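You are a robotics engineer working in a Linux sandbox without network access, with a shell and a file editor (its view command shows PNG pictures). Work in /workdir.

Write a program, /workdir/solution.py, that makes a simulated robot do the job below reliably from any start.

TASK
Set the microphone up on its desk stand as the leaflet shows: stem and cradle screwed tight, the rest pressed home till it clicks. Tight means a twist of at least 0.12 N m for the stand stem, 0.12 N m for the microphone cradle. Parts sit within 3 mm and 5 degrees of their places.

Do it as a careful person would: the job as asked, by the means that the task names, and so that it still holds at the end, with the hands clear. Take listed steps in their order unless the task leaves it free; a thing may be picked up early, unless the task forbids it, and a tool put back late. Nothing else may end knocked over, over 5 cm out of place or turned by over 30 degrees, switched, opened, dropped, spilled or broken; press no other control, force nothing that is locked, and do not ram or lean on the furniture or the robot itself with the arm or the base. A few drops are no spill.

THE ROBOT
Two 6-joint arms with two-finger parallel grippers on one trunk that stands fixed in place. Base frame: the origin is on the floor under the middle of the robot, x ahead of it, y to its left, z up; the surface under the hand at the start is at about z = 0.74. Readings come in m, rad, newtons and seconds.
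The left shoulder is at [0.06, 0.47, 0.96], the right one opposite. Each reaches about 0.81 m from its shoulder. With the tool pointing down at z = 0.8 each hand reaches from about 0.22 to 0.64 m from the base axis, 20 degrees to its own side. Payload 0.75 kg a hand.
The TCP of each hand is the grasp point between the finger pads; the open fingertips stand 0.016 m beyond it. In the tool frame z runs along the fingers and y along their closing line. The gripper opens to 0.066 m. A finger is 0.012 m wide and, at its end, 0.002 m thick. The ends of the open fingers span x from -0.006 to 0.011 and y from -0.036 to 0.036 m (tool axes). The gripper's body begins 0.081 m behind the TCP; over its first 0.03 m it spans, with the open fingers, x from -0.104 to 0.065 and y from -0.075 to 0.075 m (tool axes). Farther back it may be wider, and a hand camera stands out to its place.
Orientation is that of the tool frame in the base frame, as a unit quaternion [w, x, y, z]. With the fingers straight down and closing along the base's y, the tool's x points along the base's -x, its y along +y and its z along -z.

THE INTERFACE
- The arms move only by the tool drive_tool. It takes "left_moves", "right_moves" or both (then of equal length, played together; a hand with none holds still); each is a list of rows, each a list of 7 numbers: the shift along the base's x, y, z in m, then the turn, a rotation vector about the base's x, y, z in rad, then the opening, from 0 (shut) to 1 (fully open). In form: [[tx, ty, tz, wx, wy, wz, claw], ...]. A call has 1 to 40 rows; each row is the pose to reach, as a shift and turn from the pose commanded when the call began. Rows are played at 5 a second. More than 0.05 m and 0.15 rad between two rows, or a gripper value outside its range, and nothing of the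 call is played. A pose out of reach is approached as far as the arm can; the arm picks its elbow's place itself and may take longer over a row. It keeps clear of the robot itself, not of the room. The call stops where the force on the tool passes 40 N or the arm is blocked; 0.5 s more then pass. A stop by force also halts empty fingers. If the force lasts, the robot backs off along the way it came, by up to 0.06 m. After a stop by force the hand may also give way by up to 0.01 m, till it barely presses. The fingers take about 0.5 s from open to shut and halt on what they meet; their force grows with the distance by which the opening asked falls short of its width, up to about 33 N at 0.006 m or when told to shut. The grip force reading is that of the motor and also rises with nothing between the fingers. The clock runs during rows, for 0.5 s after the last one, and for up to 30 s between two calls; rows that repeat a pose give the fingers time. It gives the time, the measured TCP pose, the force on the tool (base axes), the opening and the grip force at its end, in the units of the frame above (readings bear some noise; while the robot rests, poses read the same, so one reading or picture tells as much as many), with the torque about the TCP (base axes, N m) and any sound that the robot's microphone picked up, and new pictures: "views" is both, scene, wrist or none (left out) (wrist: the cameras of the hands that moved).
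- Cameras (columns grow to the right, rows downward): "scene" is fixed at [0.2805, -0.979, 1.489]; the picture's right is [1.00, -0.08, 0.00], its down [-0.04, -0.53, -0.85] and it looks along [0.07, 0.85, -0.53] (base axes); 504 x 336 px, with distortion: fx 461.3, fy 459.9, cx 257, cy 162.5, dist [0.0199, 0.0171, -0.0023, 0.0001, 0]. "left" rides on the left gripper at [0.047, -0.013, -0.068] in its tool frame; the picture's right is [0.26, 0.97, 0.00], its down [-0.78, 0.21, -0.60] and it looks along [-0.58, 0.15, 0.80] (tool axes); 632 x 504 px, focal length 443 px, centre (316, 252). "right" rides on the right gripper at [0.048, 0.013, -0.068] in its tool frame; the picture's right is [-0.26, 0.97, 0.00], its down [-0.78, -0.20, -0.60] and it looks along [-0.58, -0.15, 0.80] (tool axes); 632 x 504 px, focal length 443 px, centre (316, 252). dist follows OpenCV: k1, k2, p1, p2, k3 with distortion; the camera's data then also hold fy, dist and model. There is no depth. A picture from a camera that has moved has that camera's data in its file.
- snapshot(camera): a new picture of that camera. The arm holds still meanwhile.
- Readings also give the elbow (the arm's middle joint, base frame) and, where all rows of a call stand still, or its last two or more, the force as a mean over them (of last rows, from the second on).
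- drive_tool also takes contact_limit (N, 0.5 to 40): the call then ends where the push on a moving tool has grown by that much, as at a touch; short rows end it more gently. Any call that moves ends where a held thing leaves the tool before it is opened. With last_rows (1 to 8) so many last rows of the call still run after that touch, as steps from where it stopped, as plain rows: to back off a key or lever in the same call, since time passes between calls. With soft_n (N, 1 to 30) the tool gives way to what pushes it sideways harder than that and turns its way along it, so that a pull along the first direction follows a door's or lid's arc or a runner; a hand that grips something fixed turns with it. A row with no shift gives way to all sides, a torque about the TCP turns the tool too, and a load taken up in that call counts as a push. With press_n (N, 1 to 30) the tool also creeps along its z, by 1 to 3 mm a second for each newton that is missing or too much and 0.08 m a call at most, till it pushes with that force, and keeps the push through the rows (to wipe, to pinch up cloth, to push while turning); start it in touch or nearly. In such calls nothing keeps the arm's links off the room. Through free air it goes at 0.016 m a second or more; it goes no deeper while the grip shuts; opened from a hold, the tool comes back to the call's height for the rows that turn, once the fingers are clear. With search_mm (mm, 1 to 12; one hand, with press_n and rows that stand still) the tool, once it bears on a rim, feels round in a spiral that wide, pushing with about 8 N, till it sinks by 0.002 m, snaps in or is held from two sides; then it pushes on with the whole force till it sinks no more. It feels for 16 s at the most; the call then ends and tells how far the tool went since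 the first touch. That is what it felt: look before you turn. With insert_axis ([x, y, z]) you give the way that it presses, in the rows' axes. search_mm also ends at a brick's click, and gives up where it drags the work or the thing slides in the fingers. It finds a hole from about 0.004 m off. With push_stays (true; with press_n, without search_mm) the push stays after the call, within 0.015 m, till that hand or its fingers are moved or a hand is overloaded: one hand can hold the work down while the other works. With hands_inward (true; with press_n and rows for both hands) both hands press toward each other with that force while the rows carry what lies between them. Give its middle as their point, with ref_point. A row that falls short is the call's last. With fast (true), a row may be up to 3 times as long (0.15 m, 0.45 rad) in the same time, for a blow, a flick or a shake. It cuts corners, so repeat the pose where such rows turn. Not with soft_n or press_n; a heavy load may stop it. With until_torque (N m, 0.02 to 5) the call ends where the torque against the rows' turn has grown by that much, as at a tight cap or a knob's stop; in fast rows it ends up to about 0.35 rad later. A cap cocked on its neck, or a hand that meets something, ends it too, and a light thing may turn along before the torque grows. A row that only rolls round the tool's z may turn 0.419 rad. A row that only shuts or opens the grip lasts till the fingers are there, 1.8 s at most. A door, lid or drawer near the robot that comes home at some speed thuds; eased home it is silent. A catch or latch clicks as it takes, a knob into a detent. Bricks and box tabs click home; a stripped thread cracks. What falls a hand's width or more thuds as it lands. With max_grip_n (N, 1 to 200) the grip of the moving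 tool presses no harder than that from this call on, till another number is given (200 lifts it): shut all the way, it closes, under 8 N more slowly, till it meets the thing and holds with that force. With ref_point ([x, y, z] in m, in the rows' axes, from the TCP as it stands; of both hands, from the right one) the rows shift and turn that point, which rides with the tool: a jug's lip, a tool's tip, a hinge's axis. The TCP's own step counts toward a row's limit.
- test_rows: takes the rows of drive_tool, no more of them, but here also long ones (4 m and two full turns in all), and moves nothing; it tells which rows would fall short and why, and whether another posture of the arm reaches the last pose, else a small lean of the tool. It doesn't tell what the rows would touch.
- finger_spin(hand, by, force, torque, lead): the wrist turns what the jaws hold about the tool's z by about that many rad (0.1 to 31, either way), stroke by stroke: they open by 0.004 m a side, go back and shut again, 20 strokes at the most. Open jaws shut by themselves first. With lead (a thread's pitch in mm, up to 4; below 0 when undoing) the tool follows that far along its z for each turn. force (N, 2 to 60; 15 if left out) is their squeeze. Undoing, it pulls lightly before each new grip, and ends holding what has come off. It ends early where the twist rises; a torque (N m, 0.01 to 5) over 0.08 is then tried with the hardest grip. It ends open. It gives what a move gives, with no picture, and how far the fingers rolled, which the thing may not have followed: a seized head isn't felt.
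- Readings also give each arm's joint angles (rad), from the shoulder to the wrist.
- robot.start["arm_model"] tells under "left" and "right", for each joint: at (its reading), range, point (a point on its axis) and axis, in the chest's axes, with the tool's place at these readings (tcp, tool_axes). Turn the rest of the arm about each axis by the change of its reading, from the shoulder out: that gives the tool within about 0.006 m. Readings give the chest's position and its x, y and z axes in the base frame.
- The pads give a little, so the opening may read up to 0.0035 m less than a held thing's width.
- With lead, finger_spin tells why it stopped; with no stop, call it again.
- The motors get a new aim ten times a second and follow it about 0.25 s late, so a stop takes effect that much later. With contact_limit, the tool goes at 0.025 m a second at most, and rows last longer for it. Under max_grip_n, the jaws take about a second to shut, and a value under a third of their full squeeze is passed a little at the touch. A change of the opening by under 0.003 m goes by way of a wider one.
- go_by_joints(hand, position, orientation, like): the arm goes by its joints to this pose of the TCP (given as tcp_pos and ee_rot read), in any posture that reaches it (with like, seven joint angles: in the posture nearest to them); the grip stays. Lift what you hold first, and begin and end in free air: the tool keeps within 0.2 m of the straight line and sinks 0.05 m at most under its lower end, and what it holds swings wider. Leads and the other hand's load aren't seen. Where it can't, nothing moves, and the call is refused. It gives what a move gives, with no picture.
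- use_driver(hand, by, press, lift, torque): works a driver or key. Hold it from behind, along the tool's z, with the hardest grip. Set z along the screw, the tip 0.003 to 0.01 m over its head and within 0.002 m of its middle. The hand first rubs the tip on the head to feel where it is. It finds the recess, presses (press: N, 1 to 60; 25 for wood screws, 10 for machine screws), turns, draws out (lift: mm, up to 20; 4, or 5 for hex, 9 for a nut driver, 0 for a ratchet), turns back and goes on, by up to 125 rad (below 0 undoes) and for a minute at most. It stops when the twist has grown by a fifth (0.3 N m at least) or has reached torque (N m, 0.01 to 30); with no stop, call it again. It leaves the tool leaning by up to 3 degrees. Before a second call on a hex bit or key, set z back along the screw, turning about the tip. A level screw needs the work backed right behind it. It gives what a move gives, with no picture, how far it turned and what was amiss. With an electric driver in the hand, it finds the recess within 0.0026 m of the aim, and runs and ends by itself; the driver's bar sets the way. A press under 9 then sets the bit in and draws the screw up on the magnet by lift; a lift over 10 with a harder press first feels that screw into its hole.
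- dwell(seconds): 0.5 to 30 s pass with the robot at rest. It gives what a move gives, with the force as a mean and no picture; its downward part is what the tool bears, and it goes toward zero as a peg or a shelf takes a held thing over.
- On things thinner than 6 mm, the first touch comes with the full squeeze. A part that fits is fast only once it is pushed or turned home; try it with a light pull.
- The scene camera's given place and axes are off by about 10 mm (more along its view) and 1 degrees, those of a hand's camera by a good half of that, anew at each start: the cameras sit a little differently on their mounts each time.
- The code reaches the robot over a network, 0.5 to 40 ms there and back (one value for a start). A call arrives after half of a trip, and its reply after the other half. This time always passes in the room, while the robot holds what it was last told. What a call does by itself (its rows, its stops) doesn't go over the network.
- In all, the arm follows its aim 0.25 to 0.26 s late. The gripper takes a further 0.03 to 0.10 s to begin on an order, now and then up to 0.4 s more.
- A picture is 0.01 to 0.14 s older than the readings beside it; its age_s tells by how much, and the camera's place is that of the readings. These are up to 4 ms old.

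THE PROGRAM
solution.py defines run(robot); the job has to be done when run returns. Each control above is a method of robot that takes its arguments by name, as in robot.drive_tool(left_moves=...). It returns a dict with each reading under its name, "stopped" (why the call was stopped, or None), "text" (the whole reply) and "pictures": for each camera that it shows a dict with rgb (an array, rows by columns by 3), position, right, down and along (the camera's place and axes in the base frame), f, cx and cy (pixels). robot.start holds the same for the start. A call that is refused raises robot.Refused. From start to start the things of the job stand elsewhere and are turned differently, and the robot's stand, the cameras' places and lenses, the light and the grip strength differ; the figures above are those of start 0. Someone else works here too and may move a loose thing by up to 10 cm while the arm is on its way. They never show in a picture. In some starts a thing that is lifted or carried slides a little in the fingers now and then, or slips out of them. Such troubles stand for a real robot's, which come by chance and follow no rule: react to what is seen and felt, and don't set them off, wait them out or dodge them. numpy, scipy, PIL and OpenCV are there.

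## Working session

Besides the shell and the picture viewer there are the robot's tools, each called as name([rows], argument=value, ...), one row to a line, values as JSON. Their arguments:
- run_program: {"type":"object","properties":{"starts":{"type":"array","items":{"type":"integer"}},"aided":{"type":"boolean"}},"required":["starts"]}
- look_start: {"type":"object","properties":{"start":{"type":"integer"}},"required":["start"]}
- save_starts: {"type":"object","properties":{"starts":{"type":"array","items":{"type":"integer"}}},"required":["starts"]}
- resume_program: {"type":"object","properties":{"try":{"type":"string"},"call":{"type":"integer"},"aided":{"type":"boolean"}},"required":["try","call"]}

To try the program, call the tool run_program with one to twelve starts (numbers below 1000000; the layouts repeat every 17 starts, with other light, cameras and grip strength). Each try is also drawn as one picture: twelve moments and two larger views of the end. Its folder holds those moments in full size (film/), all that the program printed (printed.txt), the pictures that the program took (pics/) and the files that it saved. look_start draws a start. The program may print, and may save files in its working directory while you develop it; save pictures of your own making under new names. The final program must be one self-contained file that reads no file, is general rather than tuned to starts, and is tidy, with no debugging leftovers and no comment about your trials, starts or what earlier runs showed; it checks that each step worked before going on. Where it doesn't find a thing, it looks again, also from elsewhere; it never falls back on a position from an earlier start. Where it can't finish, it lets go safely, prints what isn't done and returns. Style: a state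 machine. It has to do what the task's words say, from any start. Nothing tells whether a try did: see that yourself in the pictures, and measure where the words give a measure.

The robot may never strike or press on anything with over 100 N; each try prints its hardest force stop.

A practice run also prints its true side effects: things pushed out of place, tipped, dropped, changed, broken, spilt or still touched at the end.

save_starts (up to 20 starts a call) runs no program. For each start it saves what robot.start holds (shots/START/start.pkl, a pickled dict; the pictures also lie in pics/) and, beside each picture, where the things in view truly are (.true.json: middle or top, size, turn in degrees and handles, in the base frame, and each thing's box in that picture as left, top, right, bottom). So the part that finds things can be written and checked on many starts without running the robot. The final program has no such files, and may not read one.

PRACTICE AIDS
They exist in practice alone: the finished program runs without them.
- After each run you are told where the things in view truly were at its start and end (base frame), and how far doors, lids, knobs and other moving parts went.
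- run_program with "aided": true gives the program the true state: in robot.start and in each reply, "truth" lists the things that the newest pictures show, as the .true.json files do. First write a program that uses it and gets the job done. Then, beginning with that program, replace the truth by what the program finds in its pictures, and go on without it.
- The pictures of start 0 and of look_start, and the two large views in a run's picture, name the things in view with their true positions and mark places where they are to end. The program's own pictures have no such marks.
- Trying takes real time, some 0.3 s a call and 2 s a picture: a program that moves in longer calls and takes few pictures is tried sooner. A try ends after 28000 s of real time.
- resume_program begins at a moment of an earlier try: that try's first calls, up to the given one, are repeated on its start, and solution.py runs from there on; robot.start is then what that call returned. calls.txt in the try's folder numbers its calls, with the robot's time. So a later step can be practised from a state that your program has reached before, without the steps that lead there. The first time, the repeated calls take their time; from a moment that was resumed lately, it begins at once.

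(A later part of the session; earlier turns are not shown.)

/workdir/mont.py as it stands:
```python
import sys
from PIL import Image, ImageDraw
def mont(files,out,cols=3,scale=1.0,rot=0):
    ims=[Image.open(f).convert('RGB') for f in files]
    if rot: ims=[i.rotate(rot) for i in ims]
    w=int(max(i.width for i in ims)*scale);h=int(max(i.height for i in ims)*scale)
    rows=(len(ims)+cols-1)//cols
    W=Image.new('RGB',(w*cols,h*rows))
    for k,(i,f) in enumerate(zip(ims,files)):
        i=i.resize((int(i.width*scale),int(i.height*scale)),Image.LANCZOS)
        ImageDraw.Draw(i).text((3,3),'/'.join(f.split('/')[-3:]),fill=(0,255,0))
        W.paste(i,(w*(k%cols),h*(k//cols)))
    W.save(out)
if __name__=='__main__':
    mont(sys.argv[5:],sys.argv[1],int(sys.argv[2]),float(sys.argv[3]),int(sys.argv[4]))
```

View /workdir/runs/068_start132/film.png

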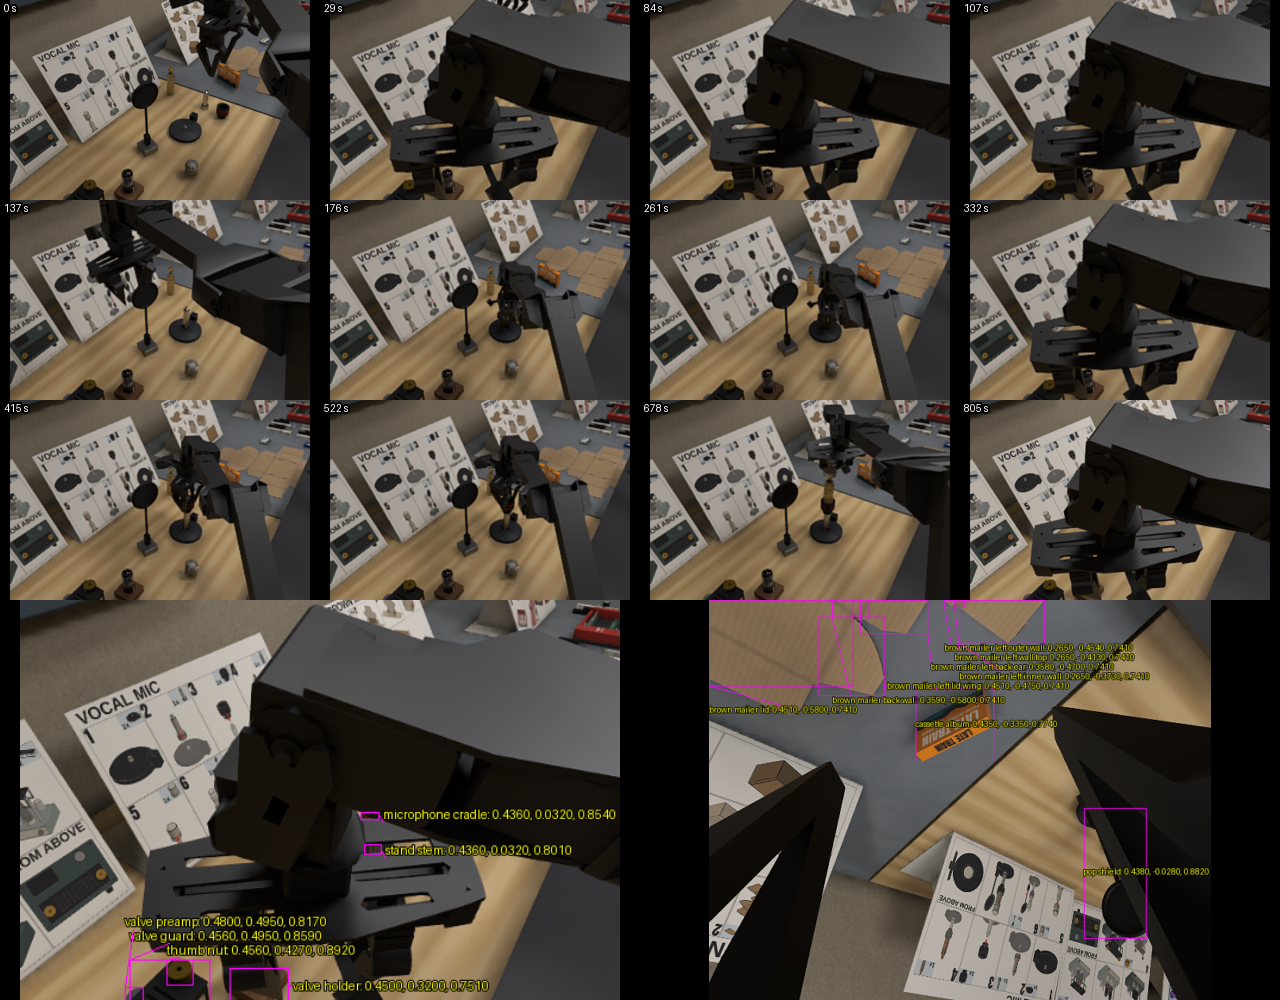

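run_program(starts=[138,139,140,141,142,143,144,145])

```text
start 138: the program ran to its end; ended at 863 s after 500 calls; force stops 0; side effects: none; picture: runs/069_start138/film.png
truly, at the start (base frame, m): stand stem middle [0.596, 0.161, 0.78], turned 35.0 degrees; microphone cradle middle [0.308, 0.058, 0.763], turned 142.0 degrees; microphone body middle [0.382, 0.07, 0.799], turned 178.0 degrees; mesh grille middle [0.361, -0.081, 0.766], turned -131.0 degrees; pop shield middle [0.439, 0.202, 0.869], turned -48.0 degrees; shield holder middle [0.439, 0.202, 0.752], turned -48.0 degrees; new valve middle [0.5, 0.37, 0.791], turned -90.0 degrees; thumb nut middle [0.506, 0.477, 0.892], turned -90.0 degrees; stand base middle [0.49, 0.072, 0.758], turned -90.0 degrees; valve holder middle [0.5, 0.37, 0.751], turned -90.0 degrees; preamp gain knob middle [0.463, 0.481, 0.764], turned to -140.0 degrees (shut -140.0, open 140.0); valve guard middle [0.506, 0.545, 0.859], turned -90.0 degrees; brown mailer left inner wall middle [0.315, -0.323, 0.741], turned to 0.0 degrees (shut 90.0, open 0.0); cassette album middle [0.485, -0.285, 0.774], turned -22.0 degrees; brown mailer left wall top middle [0.315, -0.363, 0.741], turned to 0.0 degrees (shut 90.0, open 0.0)
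truly, at the end (base frame, m): stand stem middle [0.483, 0.088, 0.801], turned 60.0 degrees; microphone cradle middle [0.483, 0.088, 0.854], turned 142.0 degrees; microphone body middle [0.483, 0.088, 0.91], turned -167.0 degrees; mesh grille middle [0.483, 0.088, 0.962], turned -91.0 degrees; pop shield middle [0.483, 0.028, 0.882], turned -91.0 degrees; thumb nut middle [0.506, 0.477, 0.892], turned -90.0 degrees; valve guard middle [0.506, 0.545, 0.859], turned -90.0 degrees; thumb nut middle [0.506, 0.613, 0.892], turned -90.0 degrees; brown mailer front wall middle [0.222, -0.53, 0.741], turned to -0.0 degrees (shut 90.0, open 0.0); brown mailer left front ear middle [0.223, -0.42, 0.741], turned to -0.0 degrees (shut 90.0, open 0.0); brown mailer middle [0.315, -0.53, 0.741], turned -90.0 degrees; brown mailer left outer wall middle [0.315, -0.404, 0.741], turned to -0.0 degrees (shut 90.0, open 0.0); brown mailer left wall top middle [0.315, -0.363, 0.741], turned to 0.0 degrees (shut 90.0, open 0.0); preamp gain knob middle [0.463, 0.481, 0.764], turned to -140.0 degrees (shut -140.0, open 140.0); brown mailer back wall middle [0.409, -0.53, 0.741], turned to -0.0 degrees (shut 90.0, open 0.0); brown mailer left back ear middle [0.408, -0.42, 0.741], turned to 0.0 degrees (shut 90.0, open 0.0)
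truly, parts that move: preamp gain knob turns from -140 (shut) to 140 (open) degrees: -140 at the start, -140 to -140 on the way, -140 at the end; brown mailer left inner wall turns from 90 (shut) to 0 (open) degrees: 0 at the start, 0 to 0 on the way, 0 at the end; brown mailer left wall top turns from 90 (shut) to 0 (open) degrees: 0 at the start, 0 to 0 on the way, 0 at the end; brown mailer left back ear turns from 90 (shut) to 0 (open) degrees: 0 at the start, 0 to 0 on the way, 0 at the end; brown mailer left outer wall turns from 90 (shut) to 0 (open) degrees: -0 at the start, -0 to -0 on the way, -0 at the end; brown mailer left lid wing turns from 90 (shut) to 0 (open) degrees: 0 at the start, 0 to 0 on the way, 0 at the end; brown mailer back wall turns from 90 (shut) to 0 (open) degrees: -0 at the start, -0 to -0 on the way, -0 at the end; brown mailer lid turns from 90 (shut) to 0 (open) degrees: -0 at the start, -0 to -0 on the way, -0 at the end
Trouble: the grille is not where it was
The microphone is set up.

start 139: the program ran to its end; ended at 861 s after 486 calls; force stops 0; side effects: none; picture: runs/069_start139/film.png
truly, at the start (base frame, m): stand stem middle [0.465, -0.267, 0.78], turned -80.0 degrees; microphone cradle middle [0.386, -0.007, 0.763], turned 41.0 degrees; microphone body middle [0.394, -0.177, 0.799], turned 175.0 degrees; mesh grille middle [0.548, 0.104, 0.766], turned -54.0 degrees; pop shield middle [0.598, 0.025, 0.869], turned -68.0 degrees; stand base middle [0.49, -0.078, 0.758], turned -90.0 degrees; cassette album middle [0.485, -0.435, 0.774], turned -22.0 degrees; new valve middle [0.5, 0.22, 0.791], turned -90.0 degrees; thumb nut middle [0.506, 0.327, 0.892], turned -90.0 degrees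; brown mailer left inner wall middle [0.315, -0.473, 0.741], turned to 0.0 degrees (shut 90.0, open 0.0); valve holder middle [0.5, 0.22, 0.751], turned -90.0 degrees; brown mailer left wall top middle [0.315, -0.513, 0.741], turned to 0.0 degrees (shut 90.0, open 0.0)
truly, at the end (base frame, m): stand stem middle [0.483, -0.075, 0.801], turned -26.0 degrees; microphone cradle middle [0.483, -0.075, 0.854], turned 29.0 degrees; microphone body middle [0.483, -0.075, 0.91], turned 133.0 degrees; mesh grille middle [0.483, -0.075, 0.962], turned -99.0 degrees; pop shield middle [0.487, -0.135, 0.882], turned -87.0 degrees; brown mailer left inner wall middle [0.315, -0.473, 0.741], turned to 0.0 degrees (shut 90.0, open 0.0); brown mailer left wall top middle [0.315, -0.513, 0.741], turned to 0.0 degrees (shut 90.0, open 0.0); brown mailer left outer wall middle [0.315, -0.554, 0.741], turned to -0.0 degrees (shut 90.0, open 0.0); brown mailer left front ear middle [0.223, -0.57, 0.741], turned to -0.0 degrees (shut 90.0, open 0.0); cassette album middle [0.485, -0.435, 0.774], turned -22.0 degrees; brown mailer left back ear middle [0.408, -0.57, 0.741], turned to 0.0 degrees (shut 90.0, open 0.0); brown mailer front wall middle [0.222, -0.68, 0.741], turned to -0.0 degrees (shut 90.0, open 0.0); brown mailer middle [0.315, -0.68, 0.741], turned -90.0 degrees; valve preamp middle [0.53, 0.395, 0.817], turned -90.0 degrees; brown mailer back wall middle [0.409, -0.68, 0.741], turned to -0.0 degrees (shut 90.0, open 0.0)
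truly, parts that move: brown mailer left inner wall turns from 90 (shut) to 0 (open) degrees: 0 at the start, 0 to 0 on the way, 0 at the end; brown mailer left wall top turns from 90 (shut) to 0 (open) degrees: 0 at the start, 0 to 0 on the way, 0 at the end; brown mailer left lid wing turns from 90 (shut) to 0 (open) degrees: 0 at the start, 0 to 0 on the way, 0 at the end; brown mailer left back ear turns from 90 (shut) to 0 (open) degrees: 0 at the start, 0 to 0 on the way, 0 at the end; brown mailer left outer wall turns from 90 (shut) to 0 (open) degrees: -0 at the start, -0 to -0 on the way, -0 at the end; brown mailer lid turns from 90 (shut) to 0 (open) degrees: -0 at the start, -0 to -0 on the way, -0 at the end; brown mailer back wall turns from 90 (shut) to 0 (open) degrees: -0 at the start, -0 to -0 on the way, -0 at the end; brown mailer tuck flap turns from 90 (shut) to 0 (open) degrees: -0 at the start, -0 to -0 on the way, -0 at the end
Trouble: the cradle is not where it was
The microphone is set up.

start 140: the program ran to its end; ended at 790 s after 448 calls; force stops 0; side effects: none; picture: runs/069_start140/film.png
truly, at the start (base frame, m): stand stem middle [0.406, -0.258, 0.78], turned -138.0 degrees; microphone cradle middle [0.308, -0.127, 0.763], turned 148.0 degrees; microphone body middle [0.538, -0.263, 0.799], turned -134.0 degrees; mesh grille middle [0.396, -0.02, 0.766], turned 164.0 degrees; pop shield middle [0.504, 0.045, 0.869], turned -33.0 degrees; cassette album middle [0.435, -0.485, 0.774], turned -22.0 degrees; thumb nut middle [0.456, 0.277, 0.892], turned -90.0 degrees; new valve middle [0.45, 0.17, 0.791], turned -90.0 degrees; brown mailer left inner wall middle [0.265, -0.523, 0.741], turned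 to 0.0 degrees (shut 90.0, open 0.0); stand base middle [0.44, -0.128, 0.758], turned -90.0 degrees; brown mailer left wall top middle [0.265, -0.563, 0.741], turned to 0.0 degrees (shut 90.0, open 0.0); valve holder middle [0.45, 0.17, 0.751], turned -90.0 degrees; shield holder middle [0.504, 0.045, 0.752], turned -33.0 degrees; valve guard middle [0.456, 0.345, 0.859], turned -90.0 degrees; milky valve middle [0.456, 0.319, 0.828], turned -90.0 degrees; brown mailer left back ear middle [0.358, -0.62, 0.741], turned to 0.0 degrees (shut 90.0, open 0.0)
truly, at the end (base frame, m): stand stem middle [0.441, -0.118, 0.801], turned -123.0 degrees; microphone cradle middle [0.441, -0.118, 0.854], turned 137.0 degrees; microphone body middle [0.441, -0.118, 0.91], turned -79.0 degrees; mesh grille middle [0.441, -0.118, 0.962], turned -163.0 degrees; pop shield middle [0.44, -0.178, 0.882], turned -90.0 degrees; cassette album middle [0.435, -0.485, 0.774], turned -22.0 degrees; valve preamp middle [0.48, 0.345, 0.817], turned -90.0 degrees; brown mailer left lid wing middle [0.451, -0.625, 0.741], turned to 0.0 degrees (shut 90.0, open 0.0)
truly, parts that move: brown mailer left inner wall turns from 90 (shut) to 0 (open) degrees: 0 at the start, 0 to 0 on the way, 0 at the end; brown mailer left wall top turns from 90 (shut) to 0 (open) degrees: 0 at the start, 0 to 0 on the way, 0 at the end; brown mailer left back ear turns from 90 (shut) to 0 (open) degrees: 0 at the start, 0 to 0 on the way, 0 at the end; brown mailer left outer wall turns from 90 (shut) to 0 (open) degrees: -0 at the start, -0 to -0 on the way, -0 at the end; brown mailer left lid wing turns from 90 (shut) to 0 (open) degrees: 0 at the start, 0 to 0 on the way, 0 at the end; preamp gain knob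 turns from -140 (shut) to 140 (open) degrees: -140 at the start, -140 to -140 on the way, -140 at the end; brown mailer left front ear turns from 90 (shut) to 0 (open) degrees: -0 at the start, -0 to -0 on the way, -0 at the end
The microphone is set up.

start 141: the program ran to its end; ended at 832 s after 447 calls; force stops 0; side effects: none; picture: runs/069_start141/film.png
truly, at the start (base frame, m): stand stem middle [0.496, -0.011, 0.78], turned -37.0 degrees; microphone cradle middle [0.575, -0.226, 0.763], turned 5.0 degrees; microphone body middle [0.328, -0.008, 0.799], turned -114.0 degrees; mesh grille middle [0.3, -0.227, 0.766], turned 59.0 degrees; pop shield middle [0.579, -0.045, 0.869], turned -56.0 degrees; thumb nut middle [0.456, 0.277, 0.892], turned -90.0 degrees; new valve middle [0.45, 0.17, 0.791], turned -90.0 degrees; valve holder middle [0.45, 0.17, 0.751], turned -90.0 degrees; stand base middle [0.44, -0.128, 0.758], turned -90.0 degrees; valve guard middle [0.456, 0.345, 0.859], turned -90.0 degrees; milky valve middle [0.456, 0.319, 0.828], turned -90.0 degrees; preamp gain knob middle [0.413, 0.281, 0.764], turned to -140.0 degrees (shut -140.0, open 140.0); shield holder middle [0.579, -0.045, 0.752], turned -56.0 degrees; valve middle [0.456, 0.371, 0.828], turned -90.0 degrees
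truly, at the end (base frame, m): stand stem middle [0.438, -0.122, 0.801], turned 6.0 degrees; microphone cradle middle [0.438, -0.122, 0.854], turned 25.0 degrees; microphone body middle [0.438, -0.122, 0.91], turned -170.0 degrees; mesh grille middle [0.438, -0.122, 0.962], turned -18.0 degrees; pop shield middle [0.438, -0.182, 0.882], turned -89.0 degrees; thumb nut middle [0.456, 0.413, 0.892], turned -90.0 degrees; valve guard middle [0.456, 0.345, 0.859], turned -90.0 degrees; thumb nut middle [0.456, 0.277, 0.892], turned -90.0 degrees; milky valve middle [0.456, 0.319, 0.828], turned -90.0 degrees; cassette album middle [0.435, -0.485, 0.774], turned -22.0 degrees; scrap tray middle [0.47, 0.525, 0.754], turned -88.0 degrees; preamp gain knob middle [0.413, 0.281, 0.764], turned to -140.0 degrees (shut -140.0, open 140.0); valve preamp middle [0.48, 0.345, 0.817], turned -90.0 degrees; brown mailer left lid wing middle [0.451, -0.625, 0.741], turned to 0.0 degrees (shut 90.0, open 0.0)
truly, parts that move: preamp gain knob turns from -140 (shut) to 140 (open) degrees: -140 at the start, -140 to -140 on the way, -140 at the end; brown mailer left inner wall turns from 90 (shut) to 0 (open) degrees: 0 at the start, 0 to 0 on the way, 0 at the end; brown mailer left lid wing turns from 90 (shut) to 0 (open) degrees: 0 at the start, 0 to 0 on the way, 0 at the end; brown mailer left wall top turns from 90 (shut) to 0 (open) degrees: 0 at the start, 0 to 0 on the way, 0 at the end; brown mailer left outer wall turns from 90 (shut) to 0 (open) degrees: -0 at the start, -0 to -0 on the way, -0 at the end; brown mailer left back ear turns from 90 (shut) to 0 (open) degrees: 0 at the start, 0 to 0 on the way, 0 at the end; brown mailer left front ear turns from 90 (shut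) to 0 (open) degrees: -0 at the start, -0 to -0 on the way, -0 at the end; brown mailer lid turns from 90 (shut) to 0 (open) degrees: -0 at the start, -0 to -0 on the way, -0 at the end
The microphone is set up.

start 142: the program ran to its end; ended at 889 s after 487 calls; force stops 0; side effects: none; picture: runs/069_start142/film.png
truly, at the start (base frame, m): stand stem middle [0.535, 0.212, 0.78], turned -17.0 degrees; microphone cradle middle [0.588, -0.049, 0.763], turned 168.0 degrees; microphone body middle [0.625, -0.136, 0.799], turned 174.0 degrees; mesh grille middle [0.328, -0.178, 0.766], turned -19.0 degrees; pop shield middle [0.468, 0.143, 0.869], turned -70.0 degrees; new valve middle [0.45, 0.27, 0.791], turned -90.0 degrees; shield holder middle [0.468, 0.143, 0.752], turned -70.0 degrees; valve holder middle [0.45, 0.27, 0.751], turned -90.0 degrees; stand base middle [0.44, -0.028, 0.758], turned -90.0 degrees; valve guard middle [0.456, 0.445, 0.859], turned -90.0 degrees; milky valve middle [0.456, 0.419, 0.828], turned -90.0 degrees; preamp gain knob middle [0.413, 0.381, 0.764], turned to -140.0 degrees (shut -140.0, open 140.0); cassette album middle [0.435, -0.385, 0.774], turned -22.0 degrees; valve middle [0.456, 0.471, 0.828], turned -90.0 degrees; brown mailer left inner wall middle [0.265, -0.423, 0.741], turned to 0.0 degrees (shut 90.0, open 0.0); valve preamp middle [0.48, 0.445, 0.817], turned -90.0 degrees
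truly, at the end (base frame, m): stand stem middle [0.437, -0.044, 0.801], turned -26.0 degrees; microphone cradle middle [0.437, -0.044, 0.854], turned -176.0 degrees; microphone body middle [0.437, -0.044, 0.91], turned -157.0 degrees; mesh grille middle [0.437, -0.044, 0.962], turned -103.0 degrees; pop shield middle [0.418, -0.101, 0.882], turned -109.0 degrees; brown mailer left wall top middle [0.265, -0.463, 0.741], turned to 0.0 degrees (shut 90.0, open 0.0); brown mailer left outer wall middle [0.265, -0.504, 0.741], turned to -0.0 degrees (shut 90.0, open 0.0); brown mailer left inner wall middle [0.265, -0.423, 0.741], turned to 0.0 degrees (shut 90.0, open 0.0); brown mailer left back ear middle [0.358, -0.52, 0.741], turned to 0.0 degrees (shut 90.0, open 0.0); brown mailer left front ear middle [0.172, -0.52, 0.741], turned to -0.0 degrees (shut 90.0, open 0.0); cassette album middle [0.435, -0.385, 0.774], turned -22.0 degrees; brown mailer middle [0.265, -0.63, 0.741], turned -90.0 degrees; valve preamp middle [0.48, 0.445, 0.817], turned -90.0 degrees; brown mailer back wall middle [0.359, -0.63, 0.741], turned to -0.0 degrees (shut 90.0, open 0.0); brown mailer front wall middle [0.171, -0.63, 0.741], turned to -0.0 degrees (shut 90.0, open 0.0); brown mailer left lid wing middle [0.451, -0.525, 0.741], turned to 0.0 degrees (shut 90.0, open 0.0)
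truly, parts that move: preamp gain knob turns from -140 (shut) to 140 (open) degrees: -140 at the start, -140 to -140 on the way, -140 at the end; brown mailer left inner wall turns from 90 (shut) to 0 (open) degrees: 0 at the start, 0 to 0 on the way, 0 at the end; brown mailer left wall top turns from 90 (shut) to 0 (open) degrees: 0 at the start, 0 to 0 on the way, 0 at the end; brown mailer left lid wing turns from 90 (shut) to 0 (open) degrees: 0 at the start, 0 to 0 on the way, 0 at the end; brown mailer left back ear turns from 90 (shut) to 0 (open) degrees: 0 at the start, 0 to 0 on the way, 0 at the end; brown mailer lid turns from 90 (shut) to 0 (open) degrees: -0 at the start, -0 to -0 on the way, -0 at the end; brown mailer tuck flap turns from 90 (shut) to 0 (open) degrees: -0 at the start, -0 to -0 on the way, -0 at the end; brown mailer left outer wall turns from 90 (shut) to 0 (open) degrees: -0 at the start, -0 to -0 on the way, -0 at the end
The microphone is set up.

start 143: the program ran to its end; ended at 789 s after 459 calls; force stops 0; side effects: none; picture: runs/069_start143/film.png
truly, at the start (base frame, m): stand stem middle [0.496, -0.196, 0.78], turned 165.0 degrees; microphone cradle middle [0.523, 0.114, 0.763], turned 15.0 degrees; microphone body middle [0.335, 0.076, 0.799], turned -157.0 degrees; mesh grille middle [0.315, -0.097, 0.766], turned -105.0 degrees; pop shield middle [0.414, 0.107, 0.869], turned -31.0 degrees; thumb nut middle [0.456, 0.377, 0.892], turned -90.0 degrees; new valve middle [0.45, 0.27, 0.791], turned -90.0 degrees; shield holder middle [0.414, 0.107, 0.752], turned -31.0 degrees; valve holder middle [0.45, 0.27, 0.751], turned -90.0 degrees; valve guard middle [0.456, 0.445, 0.859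], turned -90.0 degrees; milky valve middle [0.456, 0.419, 0.828], turned -90.0 degrees; preamp gain knob middle [0.413, 0.381, 0.764], turned to -140.0 degrees (shut -140.0, open 140.0); stand base middle [0.44, -0.028, 0.758], turned -90.0 degrees; valve middle [0.456, 0.471, 0.828], turned -90.0 degrees; thumb nut middle [0.456, 0.513, 0.892], turned -90.0 degrees; valve preamp middle [0.48, 0.445, 0.817], turned -90.0 degrees
truly, at the end (base frame, m): stand stem middle [0.428, -0.033, 0.801], turned -176.0 degrees; microphone cradle middle [0.428, -0.033, 0.854], turned 56.0 degrees; microphone body middle [0.428, -0.033, 0.91], turned -146.0 degrees; mesh grille middle [0.428, -0.033, 0.962], turned -169.0 degrees; pop shield middle [0.429, -0.093, 0.882], turned -91.0 degrees; valve guard middle [0.456, 0.445, 0.859], turned -90.0 degrees; thumb nut middle [0.456, 0.377, 0.892], turned -90.0 degrees; milky valve middle [0.456, 0.419, 0.828], turned -90.0 degrees; brown mailer left wall top middle [0.265, -0.463, 0.741], turned to 0.0 degrees (shut 90.0, open 0.0); brown mailer left outer wall middle [0.265, -0.504, 0.741], turned to -0.0 degrees (shut 90.0, open 0.0); brown mailer left inner wall middle [0.265, -0.423, 0.741], turned to 0.0 degrees (shut 90.0, open 0.0); brown mailer left back ear middle [0.358, -0.52, 0.741], turned to 0.0 degrees (shut 90.0, open 0.0); preamp gain knob middle [0.413, 0.381, 0.764], turned to -140.0 degrees (shut -140.0, open 140.0); cassette album middle [0.435, -0.385, 0.774], turned -22.0 degrees; brown mailer middle [0.265, -0.63, 0.741], turned -90.0 degrees; valve preamp middle [0.48, 0.445, 0.817], turned -90.0 degrees
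truly, parts that move: preamp gain knob turns from -140 (shut) to 140 (open) degrees: -140 at the start, -140 to -140 on the way, -140 at the end; brown mailer left lid wing turns from 90 (shut) to 0 (open) degrees: 0 at the start, 0 to 0 on the way, 0 at the end; brown mailer left back ear turns from 90 (shut) to 0 (open) degrees: 0 at the start, 0 to 0 on the way, 0 at the end; brown mailer lid turns from 90 (shut) to 0 (open) degrees: -0 at the start, -0 to -0 on the way, -0 at the end; brown mailer tuck flap turns from 90 (shut) to 0 (open) degrees: -0 at the start, -0 to -0 on the way, -0 at the end; brown mailer left wall top turns from 90 (shut) to 0 (open) degrees: 0 at the start, 0 to 0 on the way, 0 at the end; brown mailer left inner wall turns from 90 (shut) to 0 (open) degrees: 0 at the start, 0 to 0 on the way, 0 at the end; brown mailer left outer wall turns from 90 (shut) to 0 (open) degrees: -0 at the start, -0 to -0 on the way, -0 at the end
The microphone is set up.

start 144: the program ran to its end; ended at 821 s after 467 calls; force stops 0; side effects: none; picture: runs/069_start144/film.png
truly, at the start (base frame, m): stand stem middle [0.443, -0.104, 0.78], turned 54.0 degrees; microphone cradle middle [0.339, 0.019, 0.763], turned 153.0 degrees; microphone body middle [0.423, 0.128, 0.799], turned -54.0 degrees; mesh grille middle [0.543, 0.016, 0.766], turned 132.0 degrees; pop shield middle [0.574, 0.101, 0.869], turned -39.0 degrees; new valve middle [0.45, 0.32, 0.791], turned -90.0 degrees; stand base middle [0.44, 0.022, 0.758], turned -90.0 degrees; cassette album middle [0.435, -0.335, 0.774], turned -22.0 degrees; valve holder middle [0.45, 0.32, 0.751], turned -90.0 degrees; shield holder middle [0.574, 0.101, 0.752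], turned -39.0 degrees; brown mailer left inner wall middle [0.265, -0.373, 0.741], turned to 0.0 degrees (shut 90.0, open 0.0); preamp gain knob middle [0.413, 0.431, 0.764], turned to -140.0 degrees (shut -140.0, open 140.0); milky valve middle [0.456, 0.469, 0.828], turned -90.0 degrees; valve guard middle [0.456, 0.495, 0.859], turned -90.0 degrees; valve middle [0.456, 0.521, 0.828], turned -90.0 degrees
truly, at the end (base frame, m): stand stem middle [0.437, 0.034, 0.801], turned 72.0 degrees; microphone cradle middle [0.437, 0.034, 0.854], turned 145.0 degrees; microphone body middle [0.437, 0.034, 0.91], turned -23.0 degrees; mesh grille middle [0.437, 0.034, 0.962], turned 93.0 degrees; pop shield middle [0.439, -0.026, 0.882], turned -88.0 degrees; thumb nut middle [0.456, 0.427, 0.892], turned -90.0 degrees; thumb nut middle [0.456, 0.563, 0.892], turned -90.0 degrees; valve guard middle [0.456, 0.495, 0.859], turned -90.0 degrees; milky valve middle [0.456, 0.469, 0.828], turned -90.0 degrees; valve middle [0.456, 0.521, 0.828], turned -90.0 degrees; brown mailer left back ear middle [0.358, -0.47, 0.741], turned to 0.0 degrees (shut 90.0, open 0.0); brown mailer left inner wall middle [0.265, -0.373, 0.741], turned to 0.0 degrees (shut 90.0, open 0.0); brown mailer back wall middle [0.359, -0.58, 0.741], turned to -0.0 degrees (shut 90.0, open 0.0); cassette album middle [0.435, -0.335, 0.774], turned -22.0 degrees; new valve middle [0.45, 0.32, 0.791], turned -90.0 degrees; brown mailer left lid wing middle [0.451, -0.475, 0.741], turned to 0.0 degrees (shut 90.0, open 0.0)
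truly, parts that move: brown mailer left inner wall turns from 90 (shut) to 0 (open) degrees: 0 at the start, 0 to 0 on the way, 0 at the end; preamp gain knob turns from -140 (shut) to 140 (open) degrees: -140 at the start, -140 to -140 on the way, -140 at the end; brown mailer left back ear turns from 90 (shut) to 0 (open) degrees: 0 at the start, 0 to 0 on the way, 0 at the end; brown mailer left lid wing turns from 90 (shut) to 0 (open) degrees: 0 at the start, 0 to 0 on the way, 0 at the end; brown mailer lid turns from 90 (shut) to 0 (open) degrees: -0 at the start, -0 to -0 on the way, -0 at the end; brown mailer tuck flap turns from 90 (shut) to 0 (open) degrees: -0 at the start, -0 to -0 on the way, -0 at the end; brown mailer left wall top turns from 90 (shut) to 0 (open) degrees: 0 at the start, 0 to 0 on the way, 0 at the end; brown mailer left outer wall turns from 90 (shut) to 0 (open) degrees: -0 at the start, -0 to -0 on the way, -0 at the end
The microphone is set up.

start 145: the program ran to its end; ended at 873 s after 524 calls; force stops 0; side effects: none; picture: runs/069_start145/film.png
truly, at the start (base frame, m): stand stem middle [0.37, 0.029, 0.78], turned -51.0 degrees; microphone cradle middle [0.335, -0.163, 0.763], turned 38.0 degrees; microphone body middle [0.589, -0.225, 0.799], turned -130.0 degrees; mesh grille middle [0.636, -0.145, 0.766], turned -166.0 degrees; pop shield middle [0.524, -0.005, 0.869], turned -27.0 degrees; new valve middle [0.5, 0.17, 0.791], turned -90.0 degrees; thumb nut middle [0.506, 0.277, 0.892], turned -90.0 degrees; shield holder middle [0.524, -0.005, 0.752], turned -27.0 degrees; valve holder middle [0.5, 0.17, 0.751], turned -90.0 degrees; stand base middle [0.49, -0.128, 0.758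], turned -90.0 degrees; valve guard middle [0.506, 0.345, 0.859], turned -90.0 degrees; milky valve middle [0.506, 0.319, 0.828], turned -90.0 degrees; preamp gain knob middle [0.463, 0.281, 0.764], turned to -140.0 degrees (shut -140.0, open 140.0); thumb nut middle [0.506, 0.413, 0.892], turned -90.0 degrees; valve preamp middle [0.53, 0.345, 0.817], turned -90.0 degrees
truly, at the end (base frame, m): stand stem middle [0.49, -0.119, 0.801], turned -67.0 degrees; microphone cradle middle [0.49, -0.119, 0.854], turned 32.0 degrees; microphone body middle [0.49, -0.119, 0.91], turned -141.0 degrees; mesh grille middle [0.49, -0.119, 0.962], turned 173.0 degrees; pop shield middle [0.489, -0.179, 0.882], turned -91.0 degrees; thumb nut middle [0.506, 0.413, 0.892], turned -90.0 degrees; valve guard middle [0.506, 0.345, 0.859], turned -90.0 degrees; brown mailer left inner wall middle [0.315, -0.523, 0.741], turned to 0.0 degrees (shut 90.0, open 0.0); thumb nut middle [0.506, 0.277, 0.892], turned -90.0 degrees; valve middle [0.506, 0.371, 0.828], turned -90.0 degrees; cassette album middle [0.485, -0.485, 0.774], turned -22.0 degrees; milky valve middle [0.506, 0.319, 0.828], turned -90.0 degrees
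truly, parts that move: preamp gain knob turns from -140 (shut) to 140 (open) degrees: -140 at the start, -140 to -140 on the way, -140 at the end; brown mailer left inner wall turns from 90 (shut) to 0 (open) degrees: 0 at the start, 0 to 0 on the way, 0 at the end; brown mailer left lid wing turns from 90 (shut) to 0 (open) degrees: 0 at the start, 0 to 0 on the way, 0 at the end; brown mailer left wall top turns from 90 (shut) to 0 (open) degrees: 0 at the start, 0 to 0 on the way, 0 at the end; brown mailer left outer wall turns from 90 (shut) to 0 (open) degrees: -0 at the start, -0 to -0 on the way, -0 at the end; brown mailer left front ear turns from 90 (shut) to 0 (open) degrees: -0 at the start, -0 to -0 on the way, -0 at the end; brown mailer left back ear turns from 90 (shut) to 0 (open) degrees: 0 at the start, 0 to 0 on the way, 0 at the end; brown mailer front wall turns from 90 (shut) to 0 (open) degrees: -0 at the start, -0 to -0 on the way, -0 at the end
Trouble: the grille is not where it was
The microphone is set up.
```

```bash
cd /workdir; python mont.py /tmp/m.png 2 1 0 $(ls runs/068_start132/pics/*.png | tail -2); ls runs/068_start132/pics/*.png | tail -2; cmp solution.py bak/final_068.py && echo "solution.py is the tested clean build"; grep -n "open(\|pickle\|truth\|import " solution.py; grep -n "print(" solution.py; wc -l solution.py; grep -il "thud\|left the tool\|crack" runs/06[89]_start*/calls.txt runs/06[89]_start*/printed.txt
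```

```text
runs/068_start132/pics/506_right.png
runs/068_start132/pics/508_right.png
solution.py is the tested clean build
7:import copy
8:import functools
9:import itertools
10:from dataclasses import dataclass, replace
12:import cv2
13:import numpy as np
14:from scipy import ndimage
2070:                print("Trouble:", trouble)
2437:                    print("Trouble:", trouble)
2439:        print("Not done: " + "; ".join(left) + "." if left else "The microphone is set up.")
2443 solution.py
```

View /tmp/m.png

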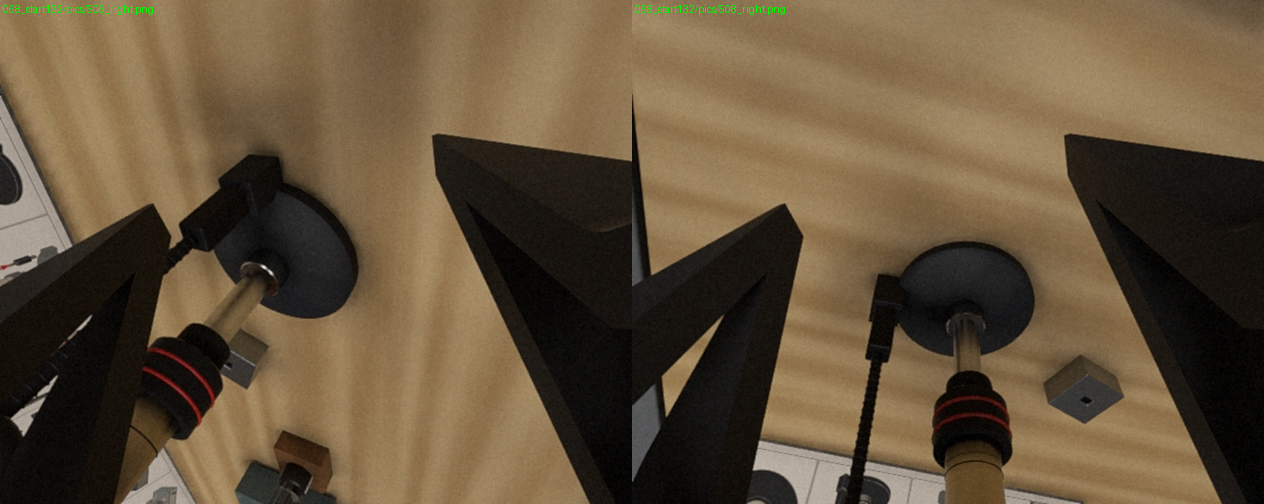

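```bash
cd /workdir; python mont.py /tmp/m.png 4 0.55 0 $(ls runs/068_start132/pics/*.png | tail -16 | head -12); tail -3 runs/068_start132/calls.txt | cut -c1-200
```

```text
461 798.4 s drive_tool
462 798.4 s snapshot
463 805.4 s drive_tool
```

View /tmp/m.png

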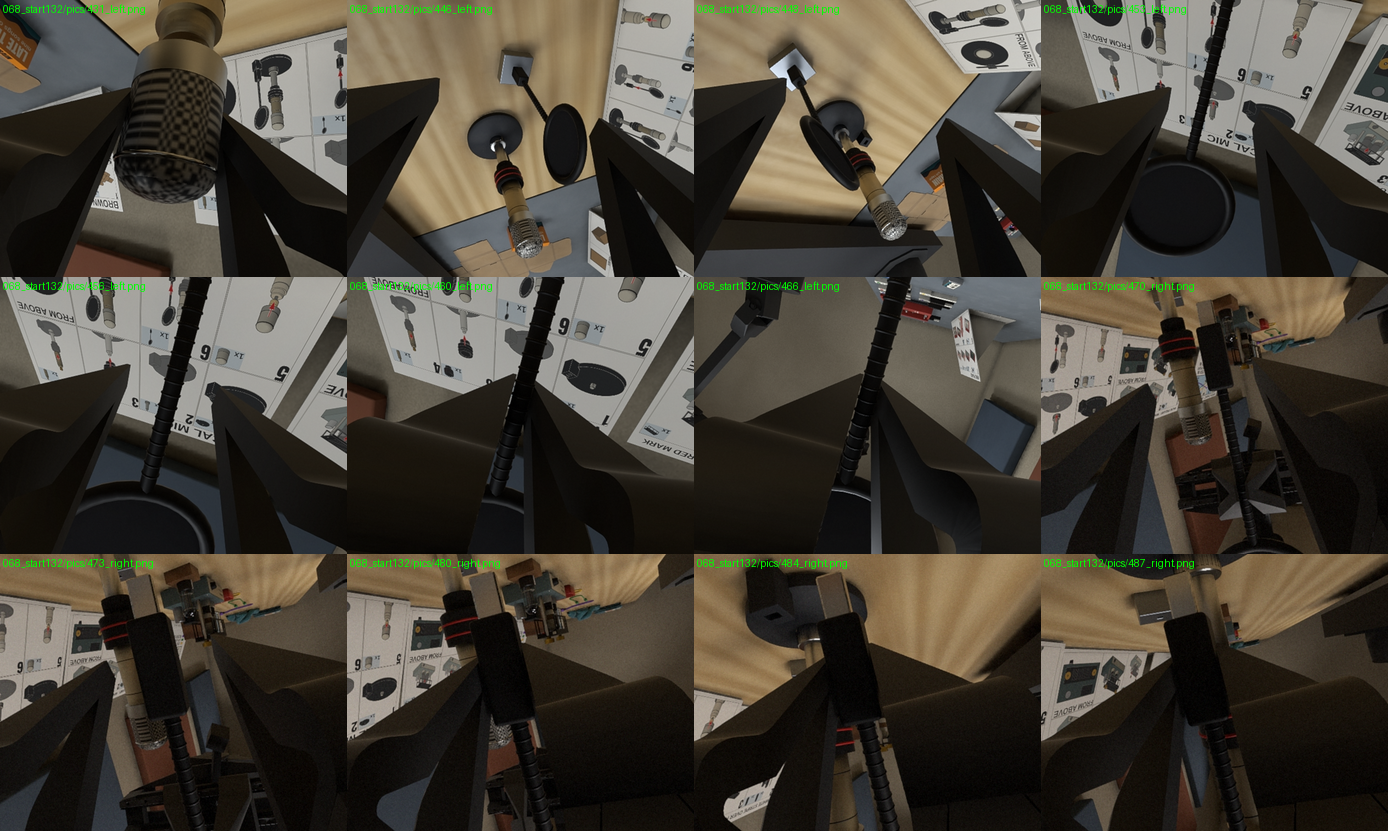

